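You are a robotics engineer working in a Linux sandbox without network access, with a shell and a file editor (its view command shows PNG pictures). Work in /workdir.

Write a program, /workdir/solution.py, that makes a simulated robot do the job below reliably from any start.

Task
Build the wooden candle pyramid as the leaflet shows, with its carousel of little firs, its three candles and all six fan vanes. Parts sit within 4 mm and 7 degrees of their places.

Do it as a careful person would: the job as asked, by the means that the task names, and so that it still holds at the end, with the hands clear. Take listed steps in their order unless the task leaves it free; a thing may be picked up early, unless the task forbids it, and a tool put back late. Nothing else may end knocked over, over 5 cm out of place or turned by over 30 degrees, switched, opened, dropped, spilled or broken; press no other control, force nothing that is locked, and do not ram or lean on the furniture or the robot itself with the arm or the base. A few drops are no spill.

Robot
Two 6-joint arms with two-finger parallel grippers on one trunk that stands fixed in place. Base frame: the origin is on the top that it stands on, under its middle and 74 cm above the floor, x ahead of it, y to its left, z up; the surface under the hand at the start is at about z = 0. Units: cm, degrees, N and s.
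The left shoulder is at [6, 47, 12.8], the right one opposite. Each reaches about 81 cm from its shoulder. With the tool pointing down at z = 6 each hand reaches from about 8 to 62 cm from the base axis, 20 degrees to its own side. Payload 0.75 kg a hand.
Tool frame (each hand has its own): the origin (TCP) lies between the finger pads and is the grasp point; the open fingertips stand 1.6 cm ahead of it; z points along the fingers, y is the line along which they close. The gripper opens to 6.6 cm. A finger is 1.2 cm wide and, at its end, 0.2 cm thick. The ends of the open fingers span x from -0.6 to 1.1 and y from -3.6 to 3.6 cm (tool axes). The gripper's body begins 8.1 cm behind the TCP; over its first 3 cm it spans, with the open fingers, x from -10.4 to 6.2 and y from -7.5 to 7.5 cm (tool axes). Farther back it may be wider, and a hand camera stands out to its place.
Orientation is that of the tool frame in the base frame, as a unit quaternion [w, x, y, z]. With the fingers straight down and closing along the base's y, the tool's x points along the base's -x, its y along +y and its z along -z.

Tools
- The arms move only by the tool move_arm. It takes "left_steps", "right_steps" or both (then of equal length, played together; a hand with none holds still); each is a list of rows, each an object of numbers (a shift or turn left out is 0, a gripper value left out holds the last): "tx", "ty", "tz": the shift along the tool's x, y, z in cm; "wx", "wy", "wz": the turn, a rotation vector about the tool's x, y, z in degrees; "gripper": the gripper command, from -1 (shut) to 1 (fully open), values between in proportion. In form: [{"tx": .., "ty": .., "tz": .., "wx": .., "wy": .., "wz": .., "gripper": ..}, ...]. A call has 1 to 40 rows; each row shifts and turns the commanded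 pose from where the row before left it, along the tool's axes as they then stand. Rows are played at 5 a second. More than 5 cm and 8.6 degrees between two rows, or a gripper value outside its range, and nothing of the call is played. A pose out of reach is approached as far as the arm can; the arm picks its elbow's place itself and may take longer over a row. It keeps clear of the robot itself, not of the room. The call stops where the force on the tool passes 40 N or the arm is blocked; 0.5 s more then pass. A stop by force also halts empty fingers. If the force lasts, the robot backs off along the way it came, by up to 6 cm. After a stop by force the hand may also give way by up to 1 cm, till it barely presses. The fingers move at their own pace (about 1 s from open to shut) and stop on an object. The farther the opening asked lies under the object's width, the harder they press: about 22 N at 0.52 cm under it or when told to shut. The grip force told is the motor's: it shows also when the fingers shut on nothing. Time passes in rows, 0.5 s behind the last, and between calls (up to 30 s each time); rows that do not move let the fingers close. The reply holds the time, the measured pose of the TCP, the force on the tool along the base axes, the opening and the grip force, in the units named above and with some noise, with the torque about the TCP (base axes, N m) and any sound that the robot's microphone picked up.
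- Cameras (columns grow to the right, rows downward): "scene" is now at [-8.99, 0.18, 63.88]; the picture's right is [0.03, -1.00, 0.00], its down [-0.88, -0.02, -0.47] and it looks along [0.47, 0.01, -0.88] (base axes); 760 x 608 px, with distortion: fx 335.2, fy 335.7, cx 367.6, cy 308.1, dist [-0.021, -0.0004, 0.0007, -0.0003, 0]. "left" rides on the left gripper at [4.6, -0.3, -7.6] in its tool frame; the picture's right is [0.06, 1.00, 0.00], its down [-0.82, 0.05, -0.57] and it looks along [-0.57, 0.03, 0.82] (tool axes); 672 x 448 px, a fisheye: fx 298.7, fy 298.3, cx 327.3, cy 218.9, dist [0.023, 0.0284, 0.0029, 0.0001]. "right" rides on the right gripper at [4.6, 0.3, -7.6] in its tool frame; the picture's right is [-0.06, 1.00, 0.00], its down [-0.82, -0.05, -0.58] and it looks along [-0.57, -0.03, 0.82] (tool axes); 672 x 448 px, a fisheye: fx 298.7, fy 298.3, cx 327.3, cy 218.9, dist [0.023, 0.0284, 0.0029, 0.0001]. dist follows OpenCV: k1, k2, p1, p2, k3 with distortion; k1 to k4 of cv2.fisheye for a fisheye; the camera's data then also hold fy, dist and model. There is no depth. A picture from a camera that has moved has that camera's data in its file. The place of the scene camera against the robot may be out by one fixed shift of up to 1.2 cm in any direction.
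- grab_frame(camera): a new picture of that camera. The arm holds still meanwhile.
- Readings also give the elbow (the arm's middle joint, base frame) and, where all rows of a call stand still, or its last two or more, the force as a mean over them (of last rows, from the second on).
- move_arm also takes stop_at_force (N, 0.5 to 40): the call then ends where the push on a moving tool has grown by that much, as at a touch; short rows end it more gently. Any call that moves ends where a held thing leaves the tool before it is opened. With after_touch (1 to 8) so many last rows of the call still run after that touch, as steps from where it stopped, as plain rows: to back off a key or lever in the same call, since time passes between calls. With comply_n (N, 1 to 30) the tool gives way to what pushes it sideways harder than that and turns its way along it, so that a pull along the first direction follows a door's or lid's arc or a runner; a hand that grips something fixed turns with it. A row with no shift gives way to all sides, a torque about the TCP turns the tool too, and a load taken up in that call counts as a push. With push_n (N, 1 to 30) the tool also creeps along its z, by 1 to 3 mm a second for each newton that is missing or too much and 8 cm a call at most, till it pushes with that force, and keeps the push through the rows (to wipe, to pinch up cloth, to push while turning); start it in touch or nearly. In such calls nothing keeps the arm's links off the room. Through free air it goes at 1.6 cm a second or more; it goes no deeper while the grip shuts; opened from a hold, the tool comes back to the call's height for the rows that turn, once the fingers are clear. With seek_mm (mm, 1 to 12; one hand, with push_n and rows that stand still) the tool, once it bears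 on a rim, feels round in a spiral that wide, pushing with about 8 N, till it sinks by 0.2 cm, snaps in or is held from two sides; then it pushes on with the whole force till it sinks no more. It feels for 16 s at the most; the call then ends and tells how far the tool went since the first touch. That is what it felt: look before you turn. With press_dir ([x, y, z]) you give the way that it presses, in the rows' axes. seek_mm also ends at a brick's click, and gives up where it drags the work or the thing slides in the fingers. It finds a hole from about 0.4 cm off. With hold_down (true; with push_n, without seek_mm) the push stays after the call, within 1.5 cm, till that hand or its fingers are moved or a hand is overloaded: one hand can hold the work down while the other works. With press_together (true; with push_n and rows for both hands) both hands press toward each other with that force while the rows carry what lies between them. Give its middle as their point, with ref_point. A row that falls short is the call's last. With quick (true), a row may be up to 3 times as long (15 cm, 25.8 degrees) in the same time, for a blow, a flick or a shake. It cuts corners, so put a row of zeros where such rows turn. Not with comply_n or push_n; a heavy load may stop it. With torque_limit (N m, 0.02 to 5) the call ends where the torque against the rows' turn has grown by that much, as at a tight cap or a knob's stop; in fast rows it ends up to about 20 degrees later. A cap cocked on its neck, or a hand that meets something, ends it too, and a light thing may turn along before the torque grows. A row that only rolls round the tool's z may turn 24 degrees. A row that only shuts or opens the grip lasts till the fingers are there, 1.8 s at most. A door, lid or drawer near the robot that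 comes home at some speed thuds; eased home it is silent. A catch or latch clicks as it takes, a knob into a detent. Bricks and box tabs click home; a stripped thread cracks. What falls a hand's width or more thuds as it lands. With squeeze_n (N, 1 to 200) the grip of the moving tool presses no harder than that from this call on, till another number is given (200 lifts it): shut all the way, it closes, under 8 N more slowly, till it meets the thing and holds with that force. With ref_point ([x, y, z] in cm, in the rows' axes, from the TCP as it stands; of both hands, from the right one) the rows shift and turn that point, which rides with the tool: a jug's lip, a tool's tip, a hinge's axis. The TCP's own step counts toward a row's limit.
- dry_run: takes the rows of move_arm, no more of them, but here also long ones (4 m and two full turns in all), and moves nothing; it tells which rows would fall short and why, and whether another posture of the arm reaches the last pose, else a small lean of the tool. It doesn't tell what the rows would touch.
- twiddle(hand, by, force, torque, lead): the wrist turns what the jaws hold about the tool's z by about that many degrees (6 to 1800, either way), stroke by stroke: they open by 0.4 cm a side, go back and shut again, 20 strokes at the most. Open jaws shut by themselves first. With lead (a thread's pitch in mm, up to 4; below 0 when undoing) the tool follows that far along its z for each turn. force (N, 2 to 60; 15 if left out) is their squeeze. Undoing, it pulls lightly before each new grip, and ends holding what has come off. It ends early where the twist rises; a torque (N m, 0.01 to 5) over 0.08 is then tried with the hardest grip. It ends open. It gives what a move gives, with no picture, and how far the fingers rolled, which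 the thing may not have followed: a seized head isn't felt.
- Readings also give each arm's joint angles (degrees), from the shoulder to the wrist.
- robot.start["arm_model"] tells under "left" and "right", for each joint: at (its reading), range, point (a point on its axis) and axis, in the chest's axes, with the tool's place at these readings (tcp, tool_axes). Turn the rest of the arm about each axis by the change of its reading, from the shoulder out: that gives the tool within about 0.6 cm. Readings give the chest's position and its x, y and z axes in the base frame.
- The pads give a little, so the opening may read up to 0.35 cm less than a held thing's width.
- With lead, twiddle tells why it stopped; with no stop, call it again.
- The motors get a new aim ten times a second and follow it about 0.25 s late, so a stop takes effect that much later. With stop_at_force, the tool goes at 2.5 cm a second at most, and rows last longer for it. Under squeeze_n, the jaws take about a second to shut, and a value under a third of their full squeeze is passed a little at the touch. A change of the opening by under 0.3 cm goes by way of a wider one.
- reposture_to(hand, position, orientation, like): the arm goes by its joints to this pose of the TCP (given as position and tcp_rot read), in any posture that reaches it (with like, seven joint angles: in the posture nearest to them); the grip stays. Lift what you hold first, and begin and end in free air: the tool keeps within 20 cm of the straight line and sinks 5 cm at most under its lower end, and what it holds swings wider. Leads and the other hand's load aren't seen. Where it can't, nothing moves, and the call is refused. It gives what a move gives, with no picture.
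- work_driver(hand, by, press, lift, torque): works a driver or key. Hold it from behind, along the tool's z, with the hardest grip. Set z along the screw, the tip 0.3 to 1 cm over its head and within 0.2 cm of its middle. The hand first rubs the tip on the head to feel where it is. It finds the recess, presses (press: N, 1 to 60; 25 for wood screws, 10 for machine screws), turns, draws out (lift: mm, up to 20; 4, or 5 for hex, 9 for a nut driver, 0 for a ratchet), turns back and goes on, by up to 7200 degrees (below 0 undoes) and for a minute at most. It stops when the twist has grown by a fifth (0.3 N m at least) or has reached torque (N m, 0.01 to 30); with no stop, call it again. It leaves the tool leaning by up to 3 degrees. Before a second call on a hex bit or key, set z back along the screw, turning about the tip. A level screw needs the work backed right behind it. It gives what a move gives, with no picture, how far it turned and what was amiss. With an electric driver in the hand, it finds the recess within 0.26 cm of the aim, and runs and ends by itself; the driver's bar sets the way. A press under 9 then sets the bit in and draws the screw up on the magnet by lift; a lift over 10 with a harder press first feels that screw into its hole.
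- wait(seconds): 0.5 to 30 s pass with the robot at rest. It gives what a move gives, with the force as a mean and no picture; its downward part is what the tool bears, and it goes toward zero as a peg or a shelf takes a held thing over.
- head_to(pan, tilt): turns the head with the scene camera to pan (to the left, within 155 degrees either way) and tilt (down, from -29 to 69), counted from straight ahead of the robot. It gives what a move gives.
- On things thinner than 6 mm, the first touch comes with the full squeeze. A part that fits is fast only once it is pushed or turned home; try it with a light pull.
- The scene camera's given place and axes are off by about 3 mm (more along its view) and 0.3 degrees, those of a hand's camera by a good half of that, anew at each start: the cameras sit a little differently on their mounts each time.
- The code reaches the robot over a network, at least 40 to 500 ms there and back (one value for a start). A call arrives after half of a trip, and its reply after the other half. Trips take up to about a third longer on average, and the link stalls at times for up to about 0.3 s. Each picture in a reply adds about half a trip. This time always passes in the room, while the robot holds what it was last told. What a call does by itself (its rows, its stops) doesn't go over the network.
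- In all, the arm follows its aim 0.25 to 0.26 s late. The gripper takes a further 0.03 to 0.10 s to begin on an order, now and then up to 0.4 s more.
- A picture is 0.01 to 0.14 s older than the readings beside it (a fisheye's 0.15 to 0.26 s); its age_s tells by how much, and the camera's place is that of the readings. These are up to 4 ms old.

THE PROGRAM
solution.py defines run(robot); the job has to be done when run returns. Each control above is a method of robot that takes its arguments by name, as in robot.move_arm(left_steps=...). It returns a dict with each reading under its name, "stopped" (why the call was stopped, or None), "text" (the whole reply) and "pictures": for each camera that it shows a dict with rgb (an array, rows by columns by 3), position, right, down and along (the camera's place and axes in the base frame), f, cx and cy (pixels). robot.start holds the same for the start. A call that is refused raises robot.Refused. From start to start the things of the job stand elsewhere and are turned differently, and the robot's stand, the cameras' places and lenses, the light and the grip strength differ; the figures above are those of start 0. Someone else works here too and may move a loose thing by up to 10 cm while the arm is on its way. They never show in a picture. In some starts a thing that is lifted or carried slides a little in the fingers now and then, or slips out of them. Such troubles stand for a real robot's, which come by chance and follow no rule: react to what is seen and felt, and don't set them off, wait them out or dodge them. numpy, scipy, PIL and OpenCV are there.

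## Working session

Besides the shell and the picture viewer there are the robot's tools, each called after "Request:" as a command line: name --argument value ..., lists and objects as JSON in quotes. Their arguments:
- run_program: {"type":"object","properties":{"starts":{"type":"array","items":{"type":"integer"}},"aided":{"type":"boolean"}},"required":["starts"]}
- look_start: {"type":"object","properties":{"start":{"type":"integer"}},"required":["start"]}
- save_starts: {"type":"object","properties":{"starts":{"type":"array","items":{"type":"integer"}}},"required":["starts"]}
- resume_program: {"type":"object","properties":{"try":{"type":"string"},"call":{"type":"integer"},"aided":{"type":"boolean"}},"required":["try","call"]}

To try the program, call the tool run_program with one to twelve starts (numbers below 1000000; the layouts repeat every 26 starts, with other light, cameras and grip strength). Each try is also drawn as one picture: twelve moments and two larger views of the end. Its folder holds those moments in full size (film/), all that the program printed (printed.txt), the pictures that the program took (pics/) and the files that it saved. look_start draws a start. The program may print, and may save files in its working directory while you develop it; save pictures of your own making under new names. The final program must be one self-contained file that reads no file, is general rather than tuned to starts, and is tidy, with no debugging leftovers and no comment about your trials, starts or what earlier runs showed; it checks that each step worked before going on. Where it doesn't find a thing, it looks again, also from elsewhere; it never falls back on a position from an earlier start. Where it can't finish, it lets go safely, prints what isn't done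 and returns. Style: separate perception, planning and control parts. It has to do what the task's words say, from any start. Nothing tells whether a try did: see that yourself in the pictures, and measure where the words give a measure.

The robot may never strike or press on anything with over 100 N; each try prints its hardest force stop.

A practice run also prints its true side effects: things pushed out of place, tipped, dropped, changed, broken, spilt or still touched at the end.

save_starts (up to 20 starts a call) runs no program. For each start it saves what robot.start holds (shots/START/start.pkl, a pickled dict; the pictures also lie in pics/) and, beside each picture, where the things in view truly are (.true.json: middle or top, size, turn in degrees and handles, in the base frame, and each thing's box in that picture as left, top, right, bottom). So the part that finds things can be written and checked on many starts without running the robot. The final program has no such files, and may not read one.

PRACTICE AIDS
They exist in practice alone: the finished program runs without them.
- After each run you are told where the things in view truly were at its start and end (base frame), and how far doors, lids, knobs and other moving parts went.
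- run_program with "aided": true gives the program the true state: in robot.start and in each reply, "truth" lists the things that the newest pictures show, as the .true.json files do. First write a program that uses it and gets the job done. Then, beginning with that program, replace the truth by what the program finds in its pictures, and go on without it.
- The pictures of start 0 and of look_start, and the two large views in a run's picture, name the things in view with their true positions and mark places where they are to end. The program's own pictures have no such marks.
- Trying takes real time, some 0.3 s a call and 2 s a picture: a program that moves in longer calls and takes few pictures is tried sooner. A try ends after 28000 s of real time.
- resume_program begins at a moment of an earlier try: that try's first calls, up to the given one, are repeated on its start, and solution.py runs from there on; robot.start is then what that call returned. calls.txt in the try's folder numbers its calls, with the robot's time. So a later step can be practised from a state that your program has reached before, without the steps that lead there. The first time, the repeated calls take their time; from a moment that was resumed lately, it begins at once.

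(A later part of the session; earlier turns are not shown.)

View /tmp/a.png

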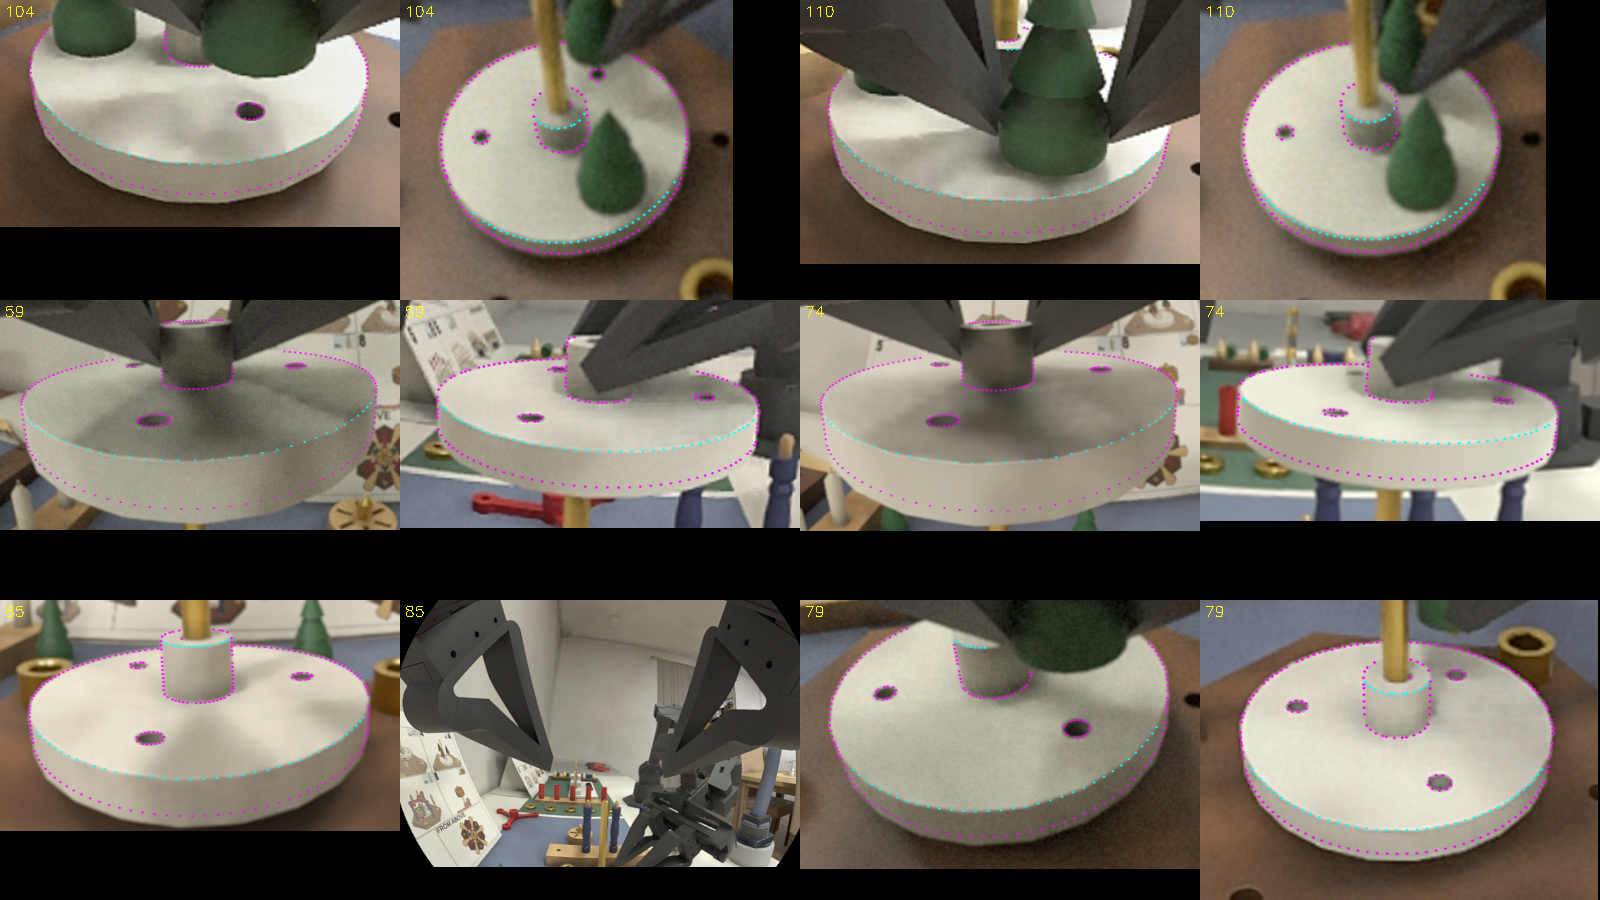

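```bash
cd /workdir; wc -l src/* dev/*.py; cat src/00_head* src/10_geometry* src/12_kin*
```

```text
    12 src/00_head.py
   125 src/10_geometry.py
    75 src/12_kinematics.py
    46 src/15_paint.py
   152 src/20_shape.py
   235 src/25_parts.py
   240 src/30_view.py
   258 src/35_search.py
   288 src/40_world.py
   431 src/50_plan.py
   152 src/60_arm.py
   207 src/70_steps.py
   123 src/80_job.py
    41 dev/dbg.py
     6 dev/ed.py
    23 dev/ex1.py
    38 dev/ex2.py
    29 dev/ex3.py
    62 dev/ex4.py
    52 dev/ex_lib.py
    23 dev/load.py
    83 dev/mock.py
   140 dev/old_job.py
    64 dev/pparts.py
    96 dev/pshapes.py
    13 dev/t1.py
    14 dev/t10.py
    23 dev/t11.py
    25 dev/t12.py
    20 dev/t13.py
    14 dev/t14.py
    29 dev/t15.py
    29 dev/t16.py
    17 dev/t17.py
    32 dev/t18.py
     9 dev/t19.py
    26 dev/t2.py
    33 dev/t20.py
     7 dev/t21.py
     3 dev/t22.py
     7 dev/t23.py
    27 dev/t24.py
    12 dev/t25.py
    24 dev/t3.py
    22 dev/t4.py
    20 dev/t4b.py
    31 dev/t5.py
     6 dev/t6.py
    28 dev/t7.py
     7 dev/t8.py
    19 dev/t9.py
    97 dev/tail.py
    48 dev/util.py
    60 dev/x_vane.py
  3703 total
"""Builds the wooden candle pyramid with two arms, in the order of its leaflet."""

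from functools import lru_cache
from itertools import combinations, islice, product

import cv2
import numpy as np
from scipy.linalg import block_diag
from scipy.ndimage import gaussian_filter1d, maximum_filter1d
from scipy.optimize import linear_sum_assignment
from scipy.spatial import ConvexHull, cKDTree
from scipy.spatial.transform import Rotation
# ======================================================================================
# Geometry: poses are 4 x 4 matrices, lengths are in cm and angles in degrees
# ======================================================================================

X, Y, Z = np.eye(3)
RAD = np.pi / 180


def unit(v):
    v = np.asarray(v, float)
    return v / np.maximum(np.linalg.norm(v, axis=-1, keepdims=True), 1e-12)


def rot(vector):
    """The rotation matrix of a rotation vector."""
    return cv2.Rodrigues(np.asarray(vector, float) * RAD)[0]


def rotvec(matrix):
    return Rotation.from_matrix(matrix).as_rotvec() / RAD


def pose(place=(0, 0, 0), axes=None):
    result = np.eye(4)
    result[:3, 3] = place
    if axes is not None:
        result[:3, :3] = axes
    return result


def turn(vector):
    return pose(axes=rot(vector))


def pivot(point, vector):
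    """A turn about an axis through a point."""
    return pose(point, rot(vector)) @ pose(-np.asarray(point))


def inverse(t):
    return pose(-t[:3, :3].T @ t[:3, 3], t[:3, :3].T)


def apply(t, points):
    return np.asarray(points, float) @ t[:3, :3].T + t[:3, 3]


def shifted(t, shift):
    """The pose moved along the outer frame's axes."""
    return pose(t[:3, 3] + shift, t[:3, :3])


def nudged(t, step):
    """The pose after a step (shift, rotation vector) given in its own axes."""
    return t @ pose(step[:3], rot(step[3:]))


def step_between(a, b):
    """The step that nudges pose a to pose b."""
    d = inverse(a) @ b
    return np.r_[d[:3, 3], rotvec(d[:3, :3])]


def near(a, b, distance, angle):
    """Whether two poses differ by less than this distance and this angle."""
    step = step_between(a, b)
    return np.linalg.norm(step[:3]) < distance and np.linalg.norm(step[3:]) < angle


def angle_between(a, b):
    return np.arccos(np.clip(unit(a) @ unit(b), -1, 1)) / RAD


def swing(a, b):
    """The smallest rotation that takes direction a to direction b."""
    return rot(unit(np.cross(a, b)) * angle_between(a, b))


def heading(v):
    return np.arctan2(v[1], v[0]) / RAD


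def wrap(angle, period=360):
    return (angle + period / 2) % period - period / 2


def polar(radius, angle, z=0.0):
    return np.array([radius * np.cos(angle * RAD), radius * np.sin(angle * RAD), z])


def nearest_twin(goal, near, symmetry):
    """Of the poses that differ from a goal by a symmetry about z, the one nearest to another."""
    spin = heading(goal[:3, :3].T @ swing(near[:3, 2], goal[:3, 2]) @ near[:3, 0])
    return goal @ turn((spin - (wrap(spin, symmetry) if symmetry else 0)) * Z)


def covariance(spread, about, where):
    """For steps in the axes of one pose, the covariance of six sigmas that hold about another."""
    seen = inverse(where) @ about
    carry = block_diag(seen[:3, :3], seen[:3, :3])
    carry[:3, 3:] = np.cross(seen[:3, 3], seen[:3, :3].T).T * RAD
    return carry @ np.diag(np.square(spread)) @ carry.T


class Link:
    """An uncertain relative pose. Chains of links place the cameras and the things."""

    def __init__(self, value, spread=None):
        self.pose = self.mean = value
        self.info = None
        if spread is not None:
            self.expect(value, spread)

    def expect(self, value, spread):
        """Start from this pose, believed to within spread (six sigmas or a covariance)."""
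        spread = np.asarray(spread, float)
        self.pose = self.mean = value
        self.info = np.diag(spread ** -2.0) if spread.ndim == 1 else np.linalg.inv(spread)


def chain_pose(chain):
    result = np.eye(4)
    for link in chain:
        result = result @ link.pose
    return result


class Kinematics:
    """The joints of one arm, with the offsets by which their readings are out.

    Joint angles here are: azimuth, upper arm from upright, elbow bend, forearm roll,
    wrist bend, hand roll. "Read" poses are what the motors tell; "true" poses are
    where the hand really is.
    """

    AXES = (Z, Y, Y, Z, Y, Z)
    OFFSET_SPREAD = (1.0, 1.0, 1.5, 3.0, 3.0, 3.0)
    LOWEST = np.array([-170, -60, 12, -110, 14, -168])
    HIGHEST = np.array([170, 76, 152, 110, 121, 168])

    def __init__(self, model, chest):
        points = np.array(model['point'], float)
        self.shoulder = np.asarray(chest, float) + points[1]
        self.upper = np.linalg.norm(points[3] - points[1])
        self.fore = np.linalg.norm(points[5] - points[3])
        self.hand = np.linalg.norm(model['tcp'] - points[5])
        self.offsets = [Link(np.eye(4), np.r_[[0.005] * 3, 0.01 + spread * axis])
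                        for axis, spread in zip(self.AXES, self.OFFSET_SPREAD)]
        self.bias = np.zeros(6)

    def adopt_offsets(self):
        """Take over the fitted offsets for the conversions between read and true."""
        self.bias = np.array([rotvec(link.pose[:3, :3]) @ axis
                              for link, axis in zip(self.offsets, self.AXES)])
        for link, axis, angle in zip(self.offsets, self.AXES, self.bias):
            link.pose = turn(axis * angle)

    def stages(self, joints):
        places = (self.shoulder, 0 * Z, self.upper * Z, self.fore * Z, 0 * Z, self.hand * Z)
        return [pose(place, rot(axis * angle))
                for place, axis, angle in zip(places, self.AXES, joints)]

    def forward(self, joints):
        return np.linalg.multi_dot(self.stages(joints))

    def chain(self, joints):
        """Links from the room to the true hand at these joint readings."""
        return [link for stage, offset in zip(self.stages(joints), self.offsets)
                for link in (Link(stage), offset)]

    def solve(self, hands):
        """The joint angles for one or many hand poses; out of reach, the elbow is straight."""
        wrist = hands[..., :3, 3] - self.hand * hands[..., :3, 2] - self.shoulder
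        span = np.linalg.norm(wrist, axis=-1)
        azimuth, lean = np.arctan2(wrist[..., 1], wrist[..., 0]), np.arccos(wrist[..., 2] / span)
        first, second = (np.arccos(np.clip((a * a + span ** 2 - b * b) / (2 * a * span), -1, 1))
                         for a, b in ((self.upper, self.fore), (self.fore, self.upper)))
        across = np.stack([-np.sin(azimuth), np.cos(azimuth), 0 * azimuth], -1)
        slope = (lean + second)[..., None]
        along = np.sin(slope) * np.cross(across, Z) + np.cos(slope) * Z
        rest = np.stack([np.cross(across, along), across, along], -2) @ hands[..., :3, :3]
        return np.stack([azimuth, lean - first, first + second,
                         np.arctan2(rest[..., 1, 2], rest[..., 0, 2]),
                         np.arccos(np.clip(rest[..., 2, 2], -1, 1)),
                         np.arctan2(rest[..., 2, 1], -rest[..., 2, 0])], -1) / RAD

    def slack(self, joints):
        """By how many degrees these true joint angles stay inside the limits."""
        return np.minimum(joints - self.bias - self.LOWEST, self.HIGHEST - joints + self.bias).min(-1)

    def limited(self, joints):
        return np.clip(joints, self.LOWEST + self.bias + 2, self.HIGHEST + self.bias - 2)

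    def strain(self, hands):
        """A cost for awkward hand poses, infinite for those out of reach."""
        joints = self.solve(hands)
        slack = self.slack(joints)
        cost = (np.clip(1 - slack / 22, 0, 1) ** 2 + 0.3 * (joints[..., 3] / 90) ** 2
                + 0.2 * (joints[..., 5] / 170) ** 2)
        return np.where(slack > 0, cost, np.inf)
```

```bash
cd /workdir; cat src/15_paint* src/20_shape*
```

```text
# ======================================================================================
# Perception 0: materials
# ======================================================================================

HOLE, WALNUT, BRASS, BEECH, GREEN, NAVY, RED, WHITE, BLACK, FELT, CLUTTER = range(11)

# Ranges of log(red / green), log(blue / green) and log(brightness), relative to white.
PAINTS = np.array([
    [(-9, 9), (-9, 9), (-9, -1.0)],
    [(0.17, 0.55), (-0.45, -0.05), (-2.6, -0.5)],
    [(0.03, 0.35), (-1.60, -0.30), (-2.4, 0.4)],
    [(0.06, 0.35), (-0.60, -0.15), (-1.5, 0.4)],
    [(-0.80, -0.18), (-0.60, -0.10), (-2.8, -0.7)],
    [(-0.15, 0.12), (0.28, 0.80), (-2.6, -0.9)],
    [(0.45, 2.00), (-0.20, 0.25), (-2.4, -0.2)],
    [(-0.07, 0.09), (-0.17, 0.06), (-1.0, 0.5)],
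    [(-0.13, 0.10), (-0.10, 0.20), (-4.0, -1.2)],
    [(-0.20, 0.00), (0.15, 0.34), (-1.7, -0.2)],
    [(-9, 9), (-9, 9), (-9, 9)],
])


def colour_features(colours):
    """The three features of PAINTS for colours that are relative to white."""
    logs = np.log(colours + 0.04)
    return np.stack([logs[..., 0] - logs[..., 1], logs[..., 2] - logs[..., 1],
                     np.log(colours.mean(-1) + 0.04)], axis=-1)


def paint_match(colours, paints):
    """From 0 to 1: how well colours (relative to white) suit these materials."""
    features, limits = colour_features(colours), PAINTS[paints]
    excess = np.maximum(np.maximum(limits[..., 0] - features, features - limits[..., 1]), 0)
    return np.exp(-0.5 * ((excess / (0.04, 0.05, 0.2)) ** 2).sum(-1))


def white_of(rgb):
    """The colour that white things have in a picture."""
    pixels = rgb[::4, ::4].reshape(-1, 3).astype(np.float32)
    dimmest = pixels.min(1)
    bright = np.median(pixels[dimmest >= np.percentile(dimmest, 94)], axis=0)
    tint = np.log((pixels + 1) / (pixels[:, 1:2] + 1))
    neutral = ((pixels.max(1) < 250) & (dimmest > 0.6 * bright.min())
               & (np.abs(tint - (0.05, 0, -0.12)) < (0.12, 1, 0.11)).all(1))
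    cast = np.median(tint[neutral], axis=0) if neutral.sum() > 150 else np.array([0.05, 0, -0.12])
    return (max(bright[1], 165) * np.exp(cast)).astype(np.float32)
# ======================================================================================
# Perception 1: shapes that can be projected into a picture
# ======================================================================================

SAMPLE_PITCH = 0.12
PLANES_PER_SOLID = 14


class Shape:
    """A rigid model: convex solids that hide things and edges that show in pictures."""

    def __init__(self):
        self.solids = []        # plane equations, inside where normal . x + offset < 0
        self.corners = []       # the corner points of each solid
        self.paints = []        # the material of each solid
        self.cones = []         # turned faces, whose outline depends on the viewpoint
        self.holes = []         # the rim points of each hole in a top face
        self.rows = []          # fixed edge samples: point, tangent, two normals, paint

    def _solid(self, corners, paint):
        hull = ConvexHull(corners)
        planes = hull.equations[np.unique(hull.equations.round(4) + 0.0, axis=0,
                                          return_index=True)[1]]
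        self.solids.append(np.resize(planes, (PLANES_PER_SOLID, 4)))
        self.corners.append(np.asarray(corners, float))
        self.paints.append(paint)
        return planes

    def line(self, a, b, normal_a, normal_b, paint):
        a, b = np.asarray(a, float), np.asarray(b, float)
        length = np.linalg.norm(b - a)
        count = int(np.clip(length / SAMPLE_PITCH, 2, 40))
        for s in (np.arange(count) + 0.5) / count:
            self.rows.append([*(a + s * (b - a)), *((b - a) / count), *normal_a, *normal_b, paint])

    def circle(self, centre, radius, normal_a, normal_b, paint):
        """A level circle; the normals beside it are given as (outward, upward)."""
        count = int(np.clip(2 * np.pi * radius / SAMPLE_PITCH, 20, 120))
        for angle in np.arange(count) * 360 / count:
            out = polar(1, angle)
            self.rows.append([*(centre + radius * out),
                              *polar(2 * np.pi * radius / count, angle + 90),
                              *(normal_a[0] * out + normal_a[1] * Z),
                              *(normal_b[0] * out + normal_b[1] * Z), paint])

    def block(self, corners, paint, edges=True):
        """A convex solid with flat faces."""
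        corners = np.asarray(corners, float)
        planes = self._solid(corners, paint)
        touches = np.abs(corners @ planes[:, :3].T + planes[:, 3]) < 1e-3
        for i, j in combinations(range(len(planes)) if edges else (), 2):
            ends = corners[touches[:, i] & touches[:, j]]
            if len(ends) == 2:
                self.line(*ends, planes[i, :3], planes[j, :3], paint)

    def box(self, xs, ys, zs, paint, at=np.eye(4), edges=True):
        self.block(apply(at, list(product(xs, ys, zs))), paint, edges)

    def lathe(self, profile, paint, at=np.zeros(3)):
        """A turned body; the profile lists (radius, height) from the bottom up."""
        profile = [(0, profile[0][1]), *profile, (0, profile[-1][1])]
        faces = list(zip(profile, profile[1:]))
        normals = [unit([z1 - z0, r0 - r1]) for (r0, z0), (r1, z1) in faces]
        for (r0, z0), (r1, z1) in faces:
            if z1 > z0:
                self.cones.append((at, r0, z0, r1, z1, paint))
                self._solid([at + polar(r, a, z) for r, z in ((r0, z0), (r1, z1))
                             for a in range(0, 360, 30)], paint)
        for (radius, z), below, above in zip(profile[1:], normals, normals[1:]):
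            if radius > 0.1:
                self.circle(at + z * Z, radius, below, above, paint)

    def hole(self, centre, radius):
        self.holes.append(np.array([centre + polar(radius, a) for a in range(0, 360, 30)]))
        self.circle(np.asarray(centre, float), radius, (0, 1), (0, 1), HOLE)

    def slot(self, xs, ys, z, at=np.eye(4)):
        ring = apply(at, [(xs[i], ys[j], z) for i, j in ((0, 0), (1, 0), (1, 1), (0, 1))])
        self.holes.append(ring)
        for a, b in zip(ring, np.roll(ring, -1, axis=0)):
            self.line(a, b, Z, Z, HOLE)

    def done(self):
        self.rows = np.array(self.rows, float).reshape(-1, 13)
        self.solids = np.array(self.solids)
        self.middles = np.array([(c.min(0) + c.max(0)) / 2 for c in self.corners])
        self.middle = (np.vstack(self.corners).min(0) + np.vstack(self.corners).max(0)) / 2
        self.radii = np.array([np.linalg.norm(c - m, axis=1).max()
                               for c, m in zip(self.corners, self.middles)])
        return self

    def edges_from(self, eye):
        """Edge samples that face the eye: points, tangents, outward directions, paints.

        The outward direction is zero on creases, which have the thing on both sides.
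        """
        points, tangents, a, b = (self.rows[:, i:i + 3] for i in (0, 3, 6, 9))
        paints = self.rows[:, 12].astype(int)
        rays = unit(eye - points)
        facing_a, facing_b = (rays * a).sum(1), (rays * b).sum(1)
        front, back = np.maximum(facing_a, facing_b), np.minimum(facing_a, facing_b)
        outline = (front > 0) & (back <= 0)
        crease = (back > 0.2) & ((a * b).sum(1) < 0.6)
        mark = (paints == HOLE) & (front > 0.2)
        outward = (a + b) * outline[:, None] + np.cross(tangents, a) * mark[:, None]
        keep = outline | crease | mark
        found = [(points[keep], tangents[keep], outward[keep], paints[keep])]
        for at, r0, z0, r1, z1, paint in self.cones:
            slope, rel = (r1 - r0) / (z1 - z0), eye - at
            cosine = (r0 + slope * (rel[2] - z0)) / max(np.hypot(rel[0], rel[1]), 1e-9)
            if abs(cosine) < 1:
                count = int(np.clip((z1 - z0) / SAMPLE_PITCH, 2, 80))
                s = (np.arange(count)[:, None] + 0.5) / count
                for sign in (-1, 1):
                    out = polar(1, heading(rel) + sign * np.arccos(cosine) / RAD)
                    along = (r1 - r0) * out + (z1 - z0) * Z
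                    found.append((at + r0 * out + z0 * Z + s * along,
                                  np.tile(along / count, (count, 1)),
                                  np.tile(out - slope * Z, (count, 1)), np.full(count, paint)))
        return [np.concatenate(column) for column in zip(*found)]

    def hides(self, eye, points, grow=0.0):
        """Which points are hidden from the eye by this shape, grown by a margin."""
        rays = points - eye
        to_middle = self.middles - eye
        along = np.clip(rays @ to_middle.T / (rays ** 2).sum(1)[:, None], 0, 1)
        miss = np.linalg.norm(along[..., None] * rays[:, None] - to_middle, axis=2)
        ray, solid = np.nonzero(miss < self.radii + 2 * max(grow, 0))
        planes = self.solids[solid]
        start = planes[..., :3] @ eye + planes[..., 3] - grow
        rate = np.einsum('npk,nk->np', planes[..., :3], rays[ray])
        crossing = -start / np.where(np.abs(rate) < 1e-9, 1e-9, rate)
        enters = np.where(rate < 0, crossing, 0).max(1, initial=0)
        leaves = np.where(rate >= 0, crossing, 1).min(1, initial=1)
        hidden = np.zeros(len(points), bool)
        hidden[ray[enters < leaves]] = True
        return hidden

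    def distances(self, points):
        """About how far points lie outside the shape; negative inside it."""
        return (self.solids[..., :3] @ points.T + self.solids[..., 3:]).max(1).min(0)

    def surface(self, pitch):
        """Points all over the shape's solids, about this far apart."""
        points = [np.vstack(self.corners)]
        for corners in self.corners:
            for a, b, c in corners[ConvexHull(corners).simplices]:
                count = int(1.5 * np.linalg.norm([b - a, c - a, c - b], axis=1).max() / pitch) + 1
                i, j = np.triu_indices(count + 1)
                points.append(a + (np.outer(i, b - a) + np.outer(j - i, c - a)) / count)
        points = np.vstack(points)
        return points[np.unique(np.round(points / pitch) + 0.0, axis=0, return_index=True)[1]]
```

```bash
cd /workdir; cat src/25_parts*
```

```text
# ======================================================================================
# Perception 2: the catalogue of the kit, its surroundings and the hand
# ======================================================================================

ROUND = 0               # the symmetry of a turned part
RACK_PITCH = 5.28
UPRIGHT = np.eye(4)
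LOOSE = (0.04, 1.5, 2)  # the play of a part in a rack or a slot


class Kind:
    """One sort of thing. Its origin is at the foot of its axis, and z is up when it is fitted.

    paint: its main material; symmetry: the turn about z after which it looks the same;
    rests: its poses on a table, the usual one first; grips: the places to hold it;
    sockets: the places where other things go into or onto it.
    """

    def __init__(self, name, shape, paint, symmetry, rests=(UPRIGHT,), grips=(), sockets=(),
                 grain=0.4):
        self.name, self.shape, self.paint, self.symmetry = name, shape.done(), paint, symmetry
        self.rests, self.grips, self.sockets = rests, grips, sockets
        self.cloud = shape.surface(grain)
        self.twins = np.array([turn(angle * Z) for angle in range(0, 360, symmetry or 10)])


class Grip:
    """A place where the pads can hold a part, with the part's width there.

    depth: how far ahead of the TCP it is held; pitch: the hand's best lean from the part's
    axis; spins: the turns about that axis that suit; roll: a turn of it about the part's x.
    """

    def __init__(self, point, width, cost=0.0, depth=0.6, pitch=35, spins=(0,), roll=0):
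        self.frame, self.width, self.cost = pose(point, rot(roll * X)), width, cost
        self.pad, self.pitch, self.spins = np.array([0.33, 0, depth]), pitch, spins


class Socket:
    """Where a kind of part sits when it is home, and how far it travels in contact before.

    play: the sigmas of its shift, lean and spin there; turns: whether it spins freely;
    droop: by how much it tips under its own weight.
    """

    def __init__(self, kind, place, travel, yaw=0, play=(0.02, 0.5, 2), turns=False, droop=0):
        self.kind, self.pose, self.travel = kind, pose(place, rot(yaw * Z)), travel
        shift, lean, spin = play
        self.spread, self.turns = (shift, shift, 0.05, lean, lean, spin), turns
        self.droop = pivot(travel / 2 * Z, droop * Y)


def lying(height, tilt=90):
    return pose(height * Z, rot(tilt * Y))


def spindle_kind():
    shape = Shape()
    shape.lathe([(0.25, 0), (0.39, 0.3), (0.39, 17.2), (0.25, 17.5)], BRASS)
    return Kind('spindle', shape, BRASS, ROUND, [lying(0.4)],
                [Grip(7.5 * Z, 0.8), Grip(10 * Z, 0.8, 0.4), Grip(13 * Z, 0.8, 1)],
                [Socket(DISC, 3 * Z, 14.5, play=(0.03, 0.3, 10), turns=True),
                 Socket(HUB, 15.6 * Z, 1.9, play=(0.03, 3, 10), turns=True)])


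def pillar_kind():
    shape = Shape()
    peg = [(0.25, 0), (0.38, 0.35), (0.38, 1.3)]
    half = [(0.8, 1.3), (0.8, 2.46), (0.6, 2.88), (0.73, 3.29), (0.6, 3.85), (0.76, 5.3)]
    shape.lathe(peg, BEECH)
    shape.lathe(half + [(r, 12.1 - z) for r, z in half[::-1]], NAVY)
    shape.lathe([(r, 12.1 - z) for r, z in peg[::-1]], BEECH)
    return Kind('pillar', shape, NAVY, ROUND, [lying(0.8)],
                [Grip(6.05 * Z, 1.6), Grip(10.2 * Z, 1.6, 1)])


def candle_kind():
    shape = Shape()
    shape.lathe([(0.55, 0), (0.7, 0.3), (0.7, 5.79), (0.2, 6.5)], WHITE)
    return Kind('candle', shape, WHITE, ROUND, [lying(0.7), UPRIGHT],
                [Grip(4 * Z, 1.4), Grip(5 * Z, 1.4, 0.3)])


def fir_kind():
    shape = Shape()
    shape.lathe([(0.16, 0), (0.29, 0.25), (0.29, 0.78)], BEECH)
    shape.lathe([(1.235, 0.78), (1.235, 1.57), (0.815, 2.42), (1.03, 2.42), (0.49, 3.73),
                 (0.735, 3.73), (0.09, 5.4)], GREEN)
    return Kind('fir', shape, GREEN, ROUND, [UPRIGHT, lying(0.12, 36), lying(1.56, 103.3)],
                [Grip(1.6 * Z, 2.45, depth=1.15), Grip(2.8 * Z, 2.0, 1.5, depth=1.0)])


def vane_kind():
    shape = Shape()
    shape.box((-0.68, 0.68), (-0.215, 0.215), (0, 2.48), BEECH)
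    shape.box((0.6, 1.5), (-0.215, 0.215), (1.45, 2.48), BEECH)
    shape.box((1.46, 3.49), (-0.585, 0.585), (1.42, 2.53), BEECH)
    blade = [(x, side * y, z) for x, y in ((3.47, 0.6), (9.1, 2.11), (10.09, 1.62), (10.47, 0.1))
             for side in (-1, 1) for z in (-0.13, 0.13)]
    shape.block(apply(pose(1.98 * Z, rot(30.3 * X)), blade), BEECH)
    rests = [pose(height * Z, rot(pitch * Y) @ rot(roll * X)) for roll, pitch, height in VANE_RESTS]
    grips = [Grip((x, 0, z), width, cost, 1.1, 0, (0, 180), roll) for x, z, width, cost, roll in (
        (0.4, 2.2, 0.45, 0, 0), (2.35, 2, 1.17, 2, 0), (2.35, 2, 1.11, 3, 90),
        (2.35, 2, 1.11, 3, -90), (2.35, 2, 1.17, 3, 180), (0.4, 2, 0.45, 3, 180))]
    return Kind('vane', shape, BEECH, 360, rests, grips)


def hub_kind():
    shape = Shape()
    shape.lathe([(2.9, 0.03), (2.9, 2.42)], BEECH)
    shape.lathe([(0.37, 2.42), (0.66, 3.2), (0.585, 4.06), (0.06, 4.82)], BRASS)
    for angle in range(0, 360, 60):
        shape.slot((1.05, 2.46), (-0.24, 0.24), 2.42, turn(angle * Z))
    return Kind('hub', shape, BEECH, 60, grips=[Grip(1.5 * Z, 5.8, spins=range(0, 60, 10))],
                sockets=[Socket(VANE, polar(1.755, a, 1.07), 1.35, a, (0.02, 1, 0.7), droop=2.6)
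                         for a in range(0, 360, 60)])


def disc_kind():
    shape = Shape()
    shape.lathe([(4.8, 0.3), (4.8, 1.19)], WHITE)
    shape.lathe([(1.0, 1.19), (1.0, 2.8)], WHITE)
    shape.hole(2.8 * Z, 0.42)
    for angle in (0, 120, 240):
        shape.hole(polar(3.21, angle, 1.19), 0.315)
    return Kind('disc', shape, WHITE, 120, grips=[Grip(2.35 * Z, 2.0, 0, 1.0, 50, range(0, 120, 10))],
                sockets=[Socket(FIR, polar(3.21, a, 0.46), 0.73) for a in (0, 120, 240)])


def yoke_kind():
    shape = Shape()
    shape.lathe([(1.4, 0.03), (1.4, 2.8)], RED)
    shape.hole(2.8 * Z, 0.465)
    for angle in (0, 120, 240):
        shape.box((1.25, 5.56), (-0.69, 0.69), (0.1, 1.0), RED, turn(angle * Z))
        shape.lathe([(1.2, 0.03), (1.2, 1.11)], RED, polar(6.61, angle))
        shape.hole(polar(6.61, angle, 1.11), 0.44)
    return Kind('yoke', shape, RED, 120, grips=[Grip(2.2 * Z, 2.8, 0, 0.9, 35, range(0, 120, 10))])


def base_kind():
    shape = Shape()
    shape.block([polar(10.8, a, z) for a in range(0, 360, 60) for z in (0.07, 2)], WALNUT)
    shape.lathe([(1.095, 2), (1.095, 3.4)], BRASS)
    shape.hole(3.4 * Z, 0.41)
    sockets = [Socket(SPINDLE, 0.4 * Z, 3.0, play=(0.02, 0.7, 0.1)),
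               Socket(YOKE, 11.5 * Z, 6.4, 60, (0.08, 0.3, 1))]
    for angle in (0, 120, 240):
        shape.lathe([(1.18, 2), (1.18, 3.58)], BRASS, polar(8.31, angle))
        shape.hole(polar(8.31, angle, 3.58), 0.72)
        shape.hole(polar(6.61, angle + 60, 2), 0.39)
        sockets += [Socket(CANDLE, polar(8.31, angle, 2.03), 1.55),
                    Socket(PILLAR, polar(6.61, angle + 60, 0.72), 1.28)]
    return Kind('base', shape, WALNUT, 120, sockets=sockets, grain=0.6)


def rack_kind(name, paint, size, contents):
    """A bar with a row of holes; contents lists (kind, depth of its hole)."""
    length, width, height = size
    shape, sockets = Shape(), []
    shape.box((-length / 2, length / 2), (-width / 2, width / 2), (0.07, height), paint)
    for i, (kind, depth) in enumerate(contents):
        mouth = np.array([(i - (len(contents) - 1) / 2) * RACK_PITCH, 0.93 * (kind is VANE), height])
        sockets.append(Socket(kind, mouth - depth * Z, depth, 90, LOOSE, droop=3.5 * (kind is VANE)))
        if kind is VANE:
            shape.slot((-0.24, 0.24), (-0.71, 0.71), 0, pose(mouth))
        elif kind is FIR:
            shape.hole(mouth, 0.31)
    return Kind(name, shape, paint, 360, sockets=sockets, grain=0.7)


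def mat_kind():
    shape = Shape()
    shape.box((-17.5, 17.5), (-36.5, 36.5), (0, 0.07), FELT)
    return Kind('mat', shape, FELT, 180, grain=20)


def surroundings_kind():
    """What stands round the mat: the leaflet on its stand and the kits to either side."""
    shape = Shape()
    shape.block([(x, y, z) for y in (-22.2, 20.5) for x, z in ((17, 0), (30.6, 27.5), (31, 0))],
                CLUTTER, edges=False)
    for xs, ys, height in (((-17, 17), (-46, -40.5), 1.5), ((-15, 15), (-75, -50), 9.5),
                           ((16, 32), (-75, -53), 28), ((-17, 2), (55, 75), 9),
                           ((0, 16), (60, 75), 28), ((-18, 18), (-50, -37.5), 0.1)):
        shape.box(xs, ys, (0, height), CLUTTER, edges=False)
    return Kind('surroundings', shape, CLUTTER, 360, grain=1.0)


def trunk_kind():
    """The fixed parts of the robot: the post of its head and the feet of its arms."""
    shape = Shape()
    shape.lathe([(5.2, 0), (5.2, 4.5), (4.3, 12)], BLACK, 0.4 * X)
    shape.block([polar(3, a, z) + x * X for a in range(0, 360, 45) for x, z in ((0, 12), (-11, 52))],
                BLACK, edges=False)
    for y in (-47, 47):
        shape.lathe([(10.3, 0), (10.3, 1.2), (6.8, 1.2), (6.8, 8), (5.5, 16)], BLACK,
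                    np.array([6, y, 0]))
    return Kind('trunk', shape, BLACK, 360, grain=0.9)


@lru_cache(maxsize=None)
def hand_shape(width):
    """The gripper at this opening, in the tool's axes. Only its fingers have edges."""
    shape = Shape()
    for side in (-1, 1):
        tip = [(x, y, 1.616) for x in (-0.117, 0.874) for y in (0, 0.17)]
        root = [(x, y, -5) for x in (-2.523, 2.15) for y in (0.665, 3.155)]
        knuckle = [(x, y, z) for y in (0.685, 2.9) for x, z in (
            (2, -3.8), (2.9, -4.9), (2.9, -5.7), (2.1, -7.9), (-1.9, -7.9), (-2.55, -5.6),
            (-2.47, -4.9))]
        for corners, edges in ((tip + root, True), (knuckle, False)):
            shape.block((np.array(corners) + width / 2 * Y) * (1, side, 1), BLACK, edges)
    shape.rows = [row for row in shape.rows if row[2] > -4.8]
    shape.box((-2.6, 2.6), (-7.5, 7.5), (-10.6, -8.1), BLACK, edges=False)
    shape.box((2.6, 6.2), (-1.8, 1.8), (-10, -8.1), BLACK, edges=False)
    shape.block([(x, y, z) for y in (-2.7, 2.7) for x, z in (
        (-2.6, -12), (-8.5, -9.6), (-10.4, -10.2), (-11, -12.8), (-7, -14.4), (-2.6, -14))],
        BLACK, edges=False)
    shape.block([polar(3.6, a, z) for a in range(0, 360, 45) for z in (-22.5, -10.6)],
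                BLACK, edges=False)
    return shape.done()


VANE_RESTS = [(-31, 9.3, 0.2), (151, 5.2, 2.8), (-90, -9.6, 0.33), (90, -9.6, 0.33)]
PILLAR, CANDLE, FIR, VANE = pillar_kind(), candle_kind(), fir_kind(), vane_kind()
HUB, DISC, YOKE = hub_kind(), disc_kind(), yoke_kind()
SPINDLE = spindle_kind()
BASE, MAT, SURROUNDINGS, TRUNK = base_kind(), mat_kind(), surroundings_kind(), trunk_kind()
RACKS = (rack_kind('vane rack', WALNUT, (30, 4.2, 2.6), [(VANE, 1.35)] * 6),
         rack_kind('candle rack', BEECH, (30, 4, 2), [(FIR, 0.78)] * 3 + [(CANDLE, 1.4)] * 3),
         rack_kind('pillar rack', BEECH, (19.9, 4.4, 2.6), [(PILLAR, 1.3)] * 3 + [(SPINDLE, 2.0)]))

# The leaflet's steps after the base: which parts, and how many.
LEAFLET = {SPINDLE: 1, DISC: 1, FIR: 3, PILLAR: 3, YOKE: 1, CANDLE: 3, HUB: 1, VANE: 6}
```

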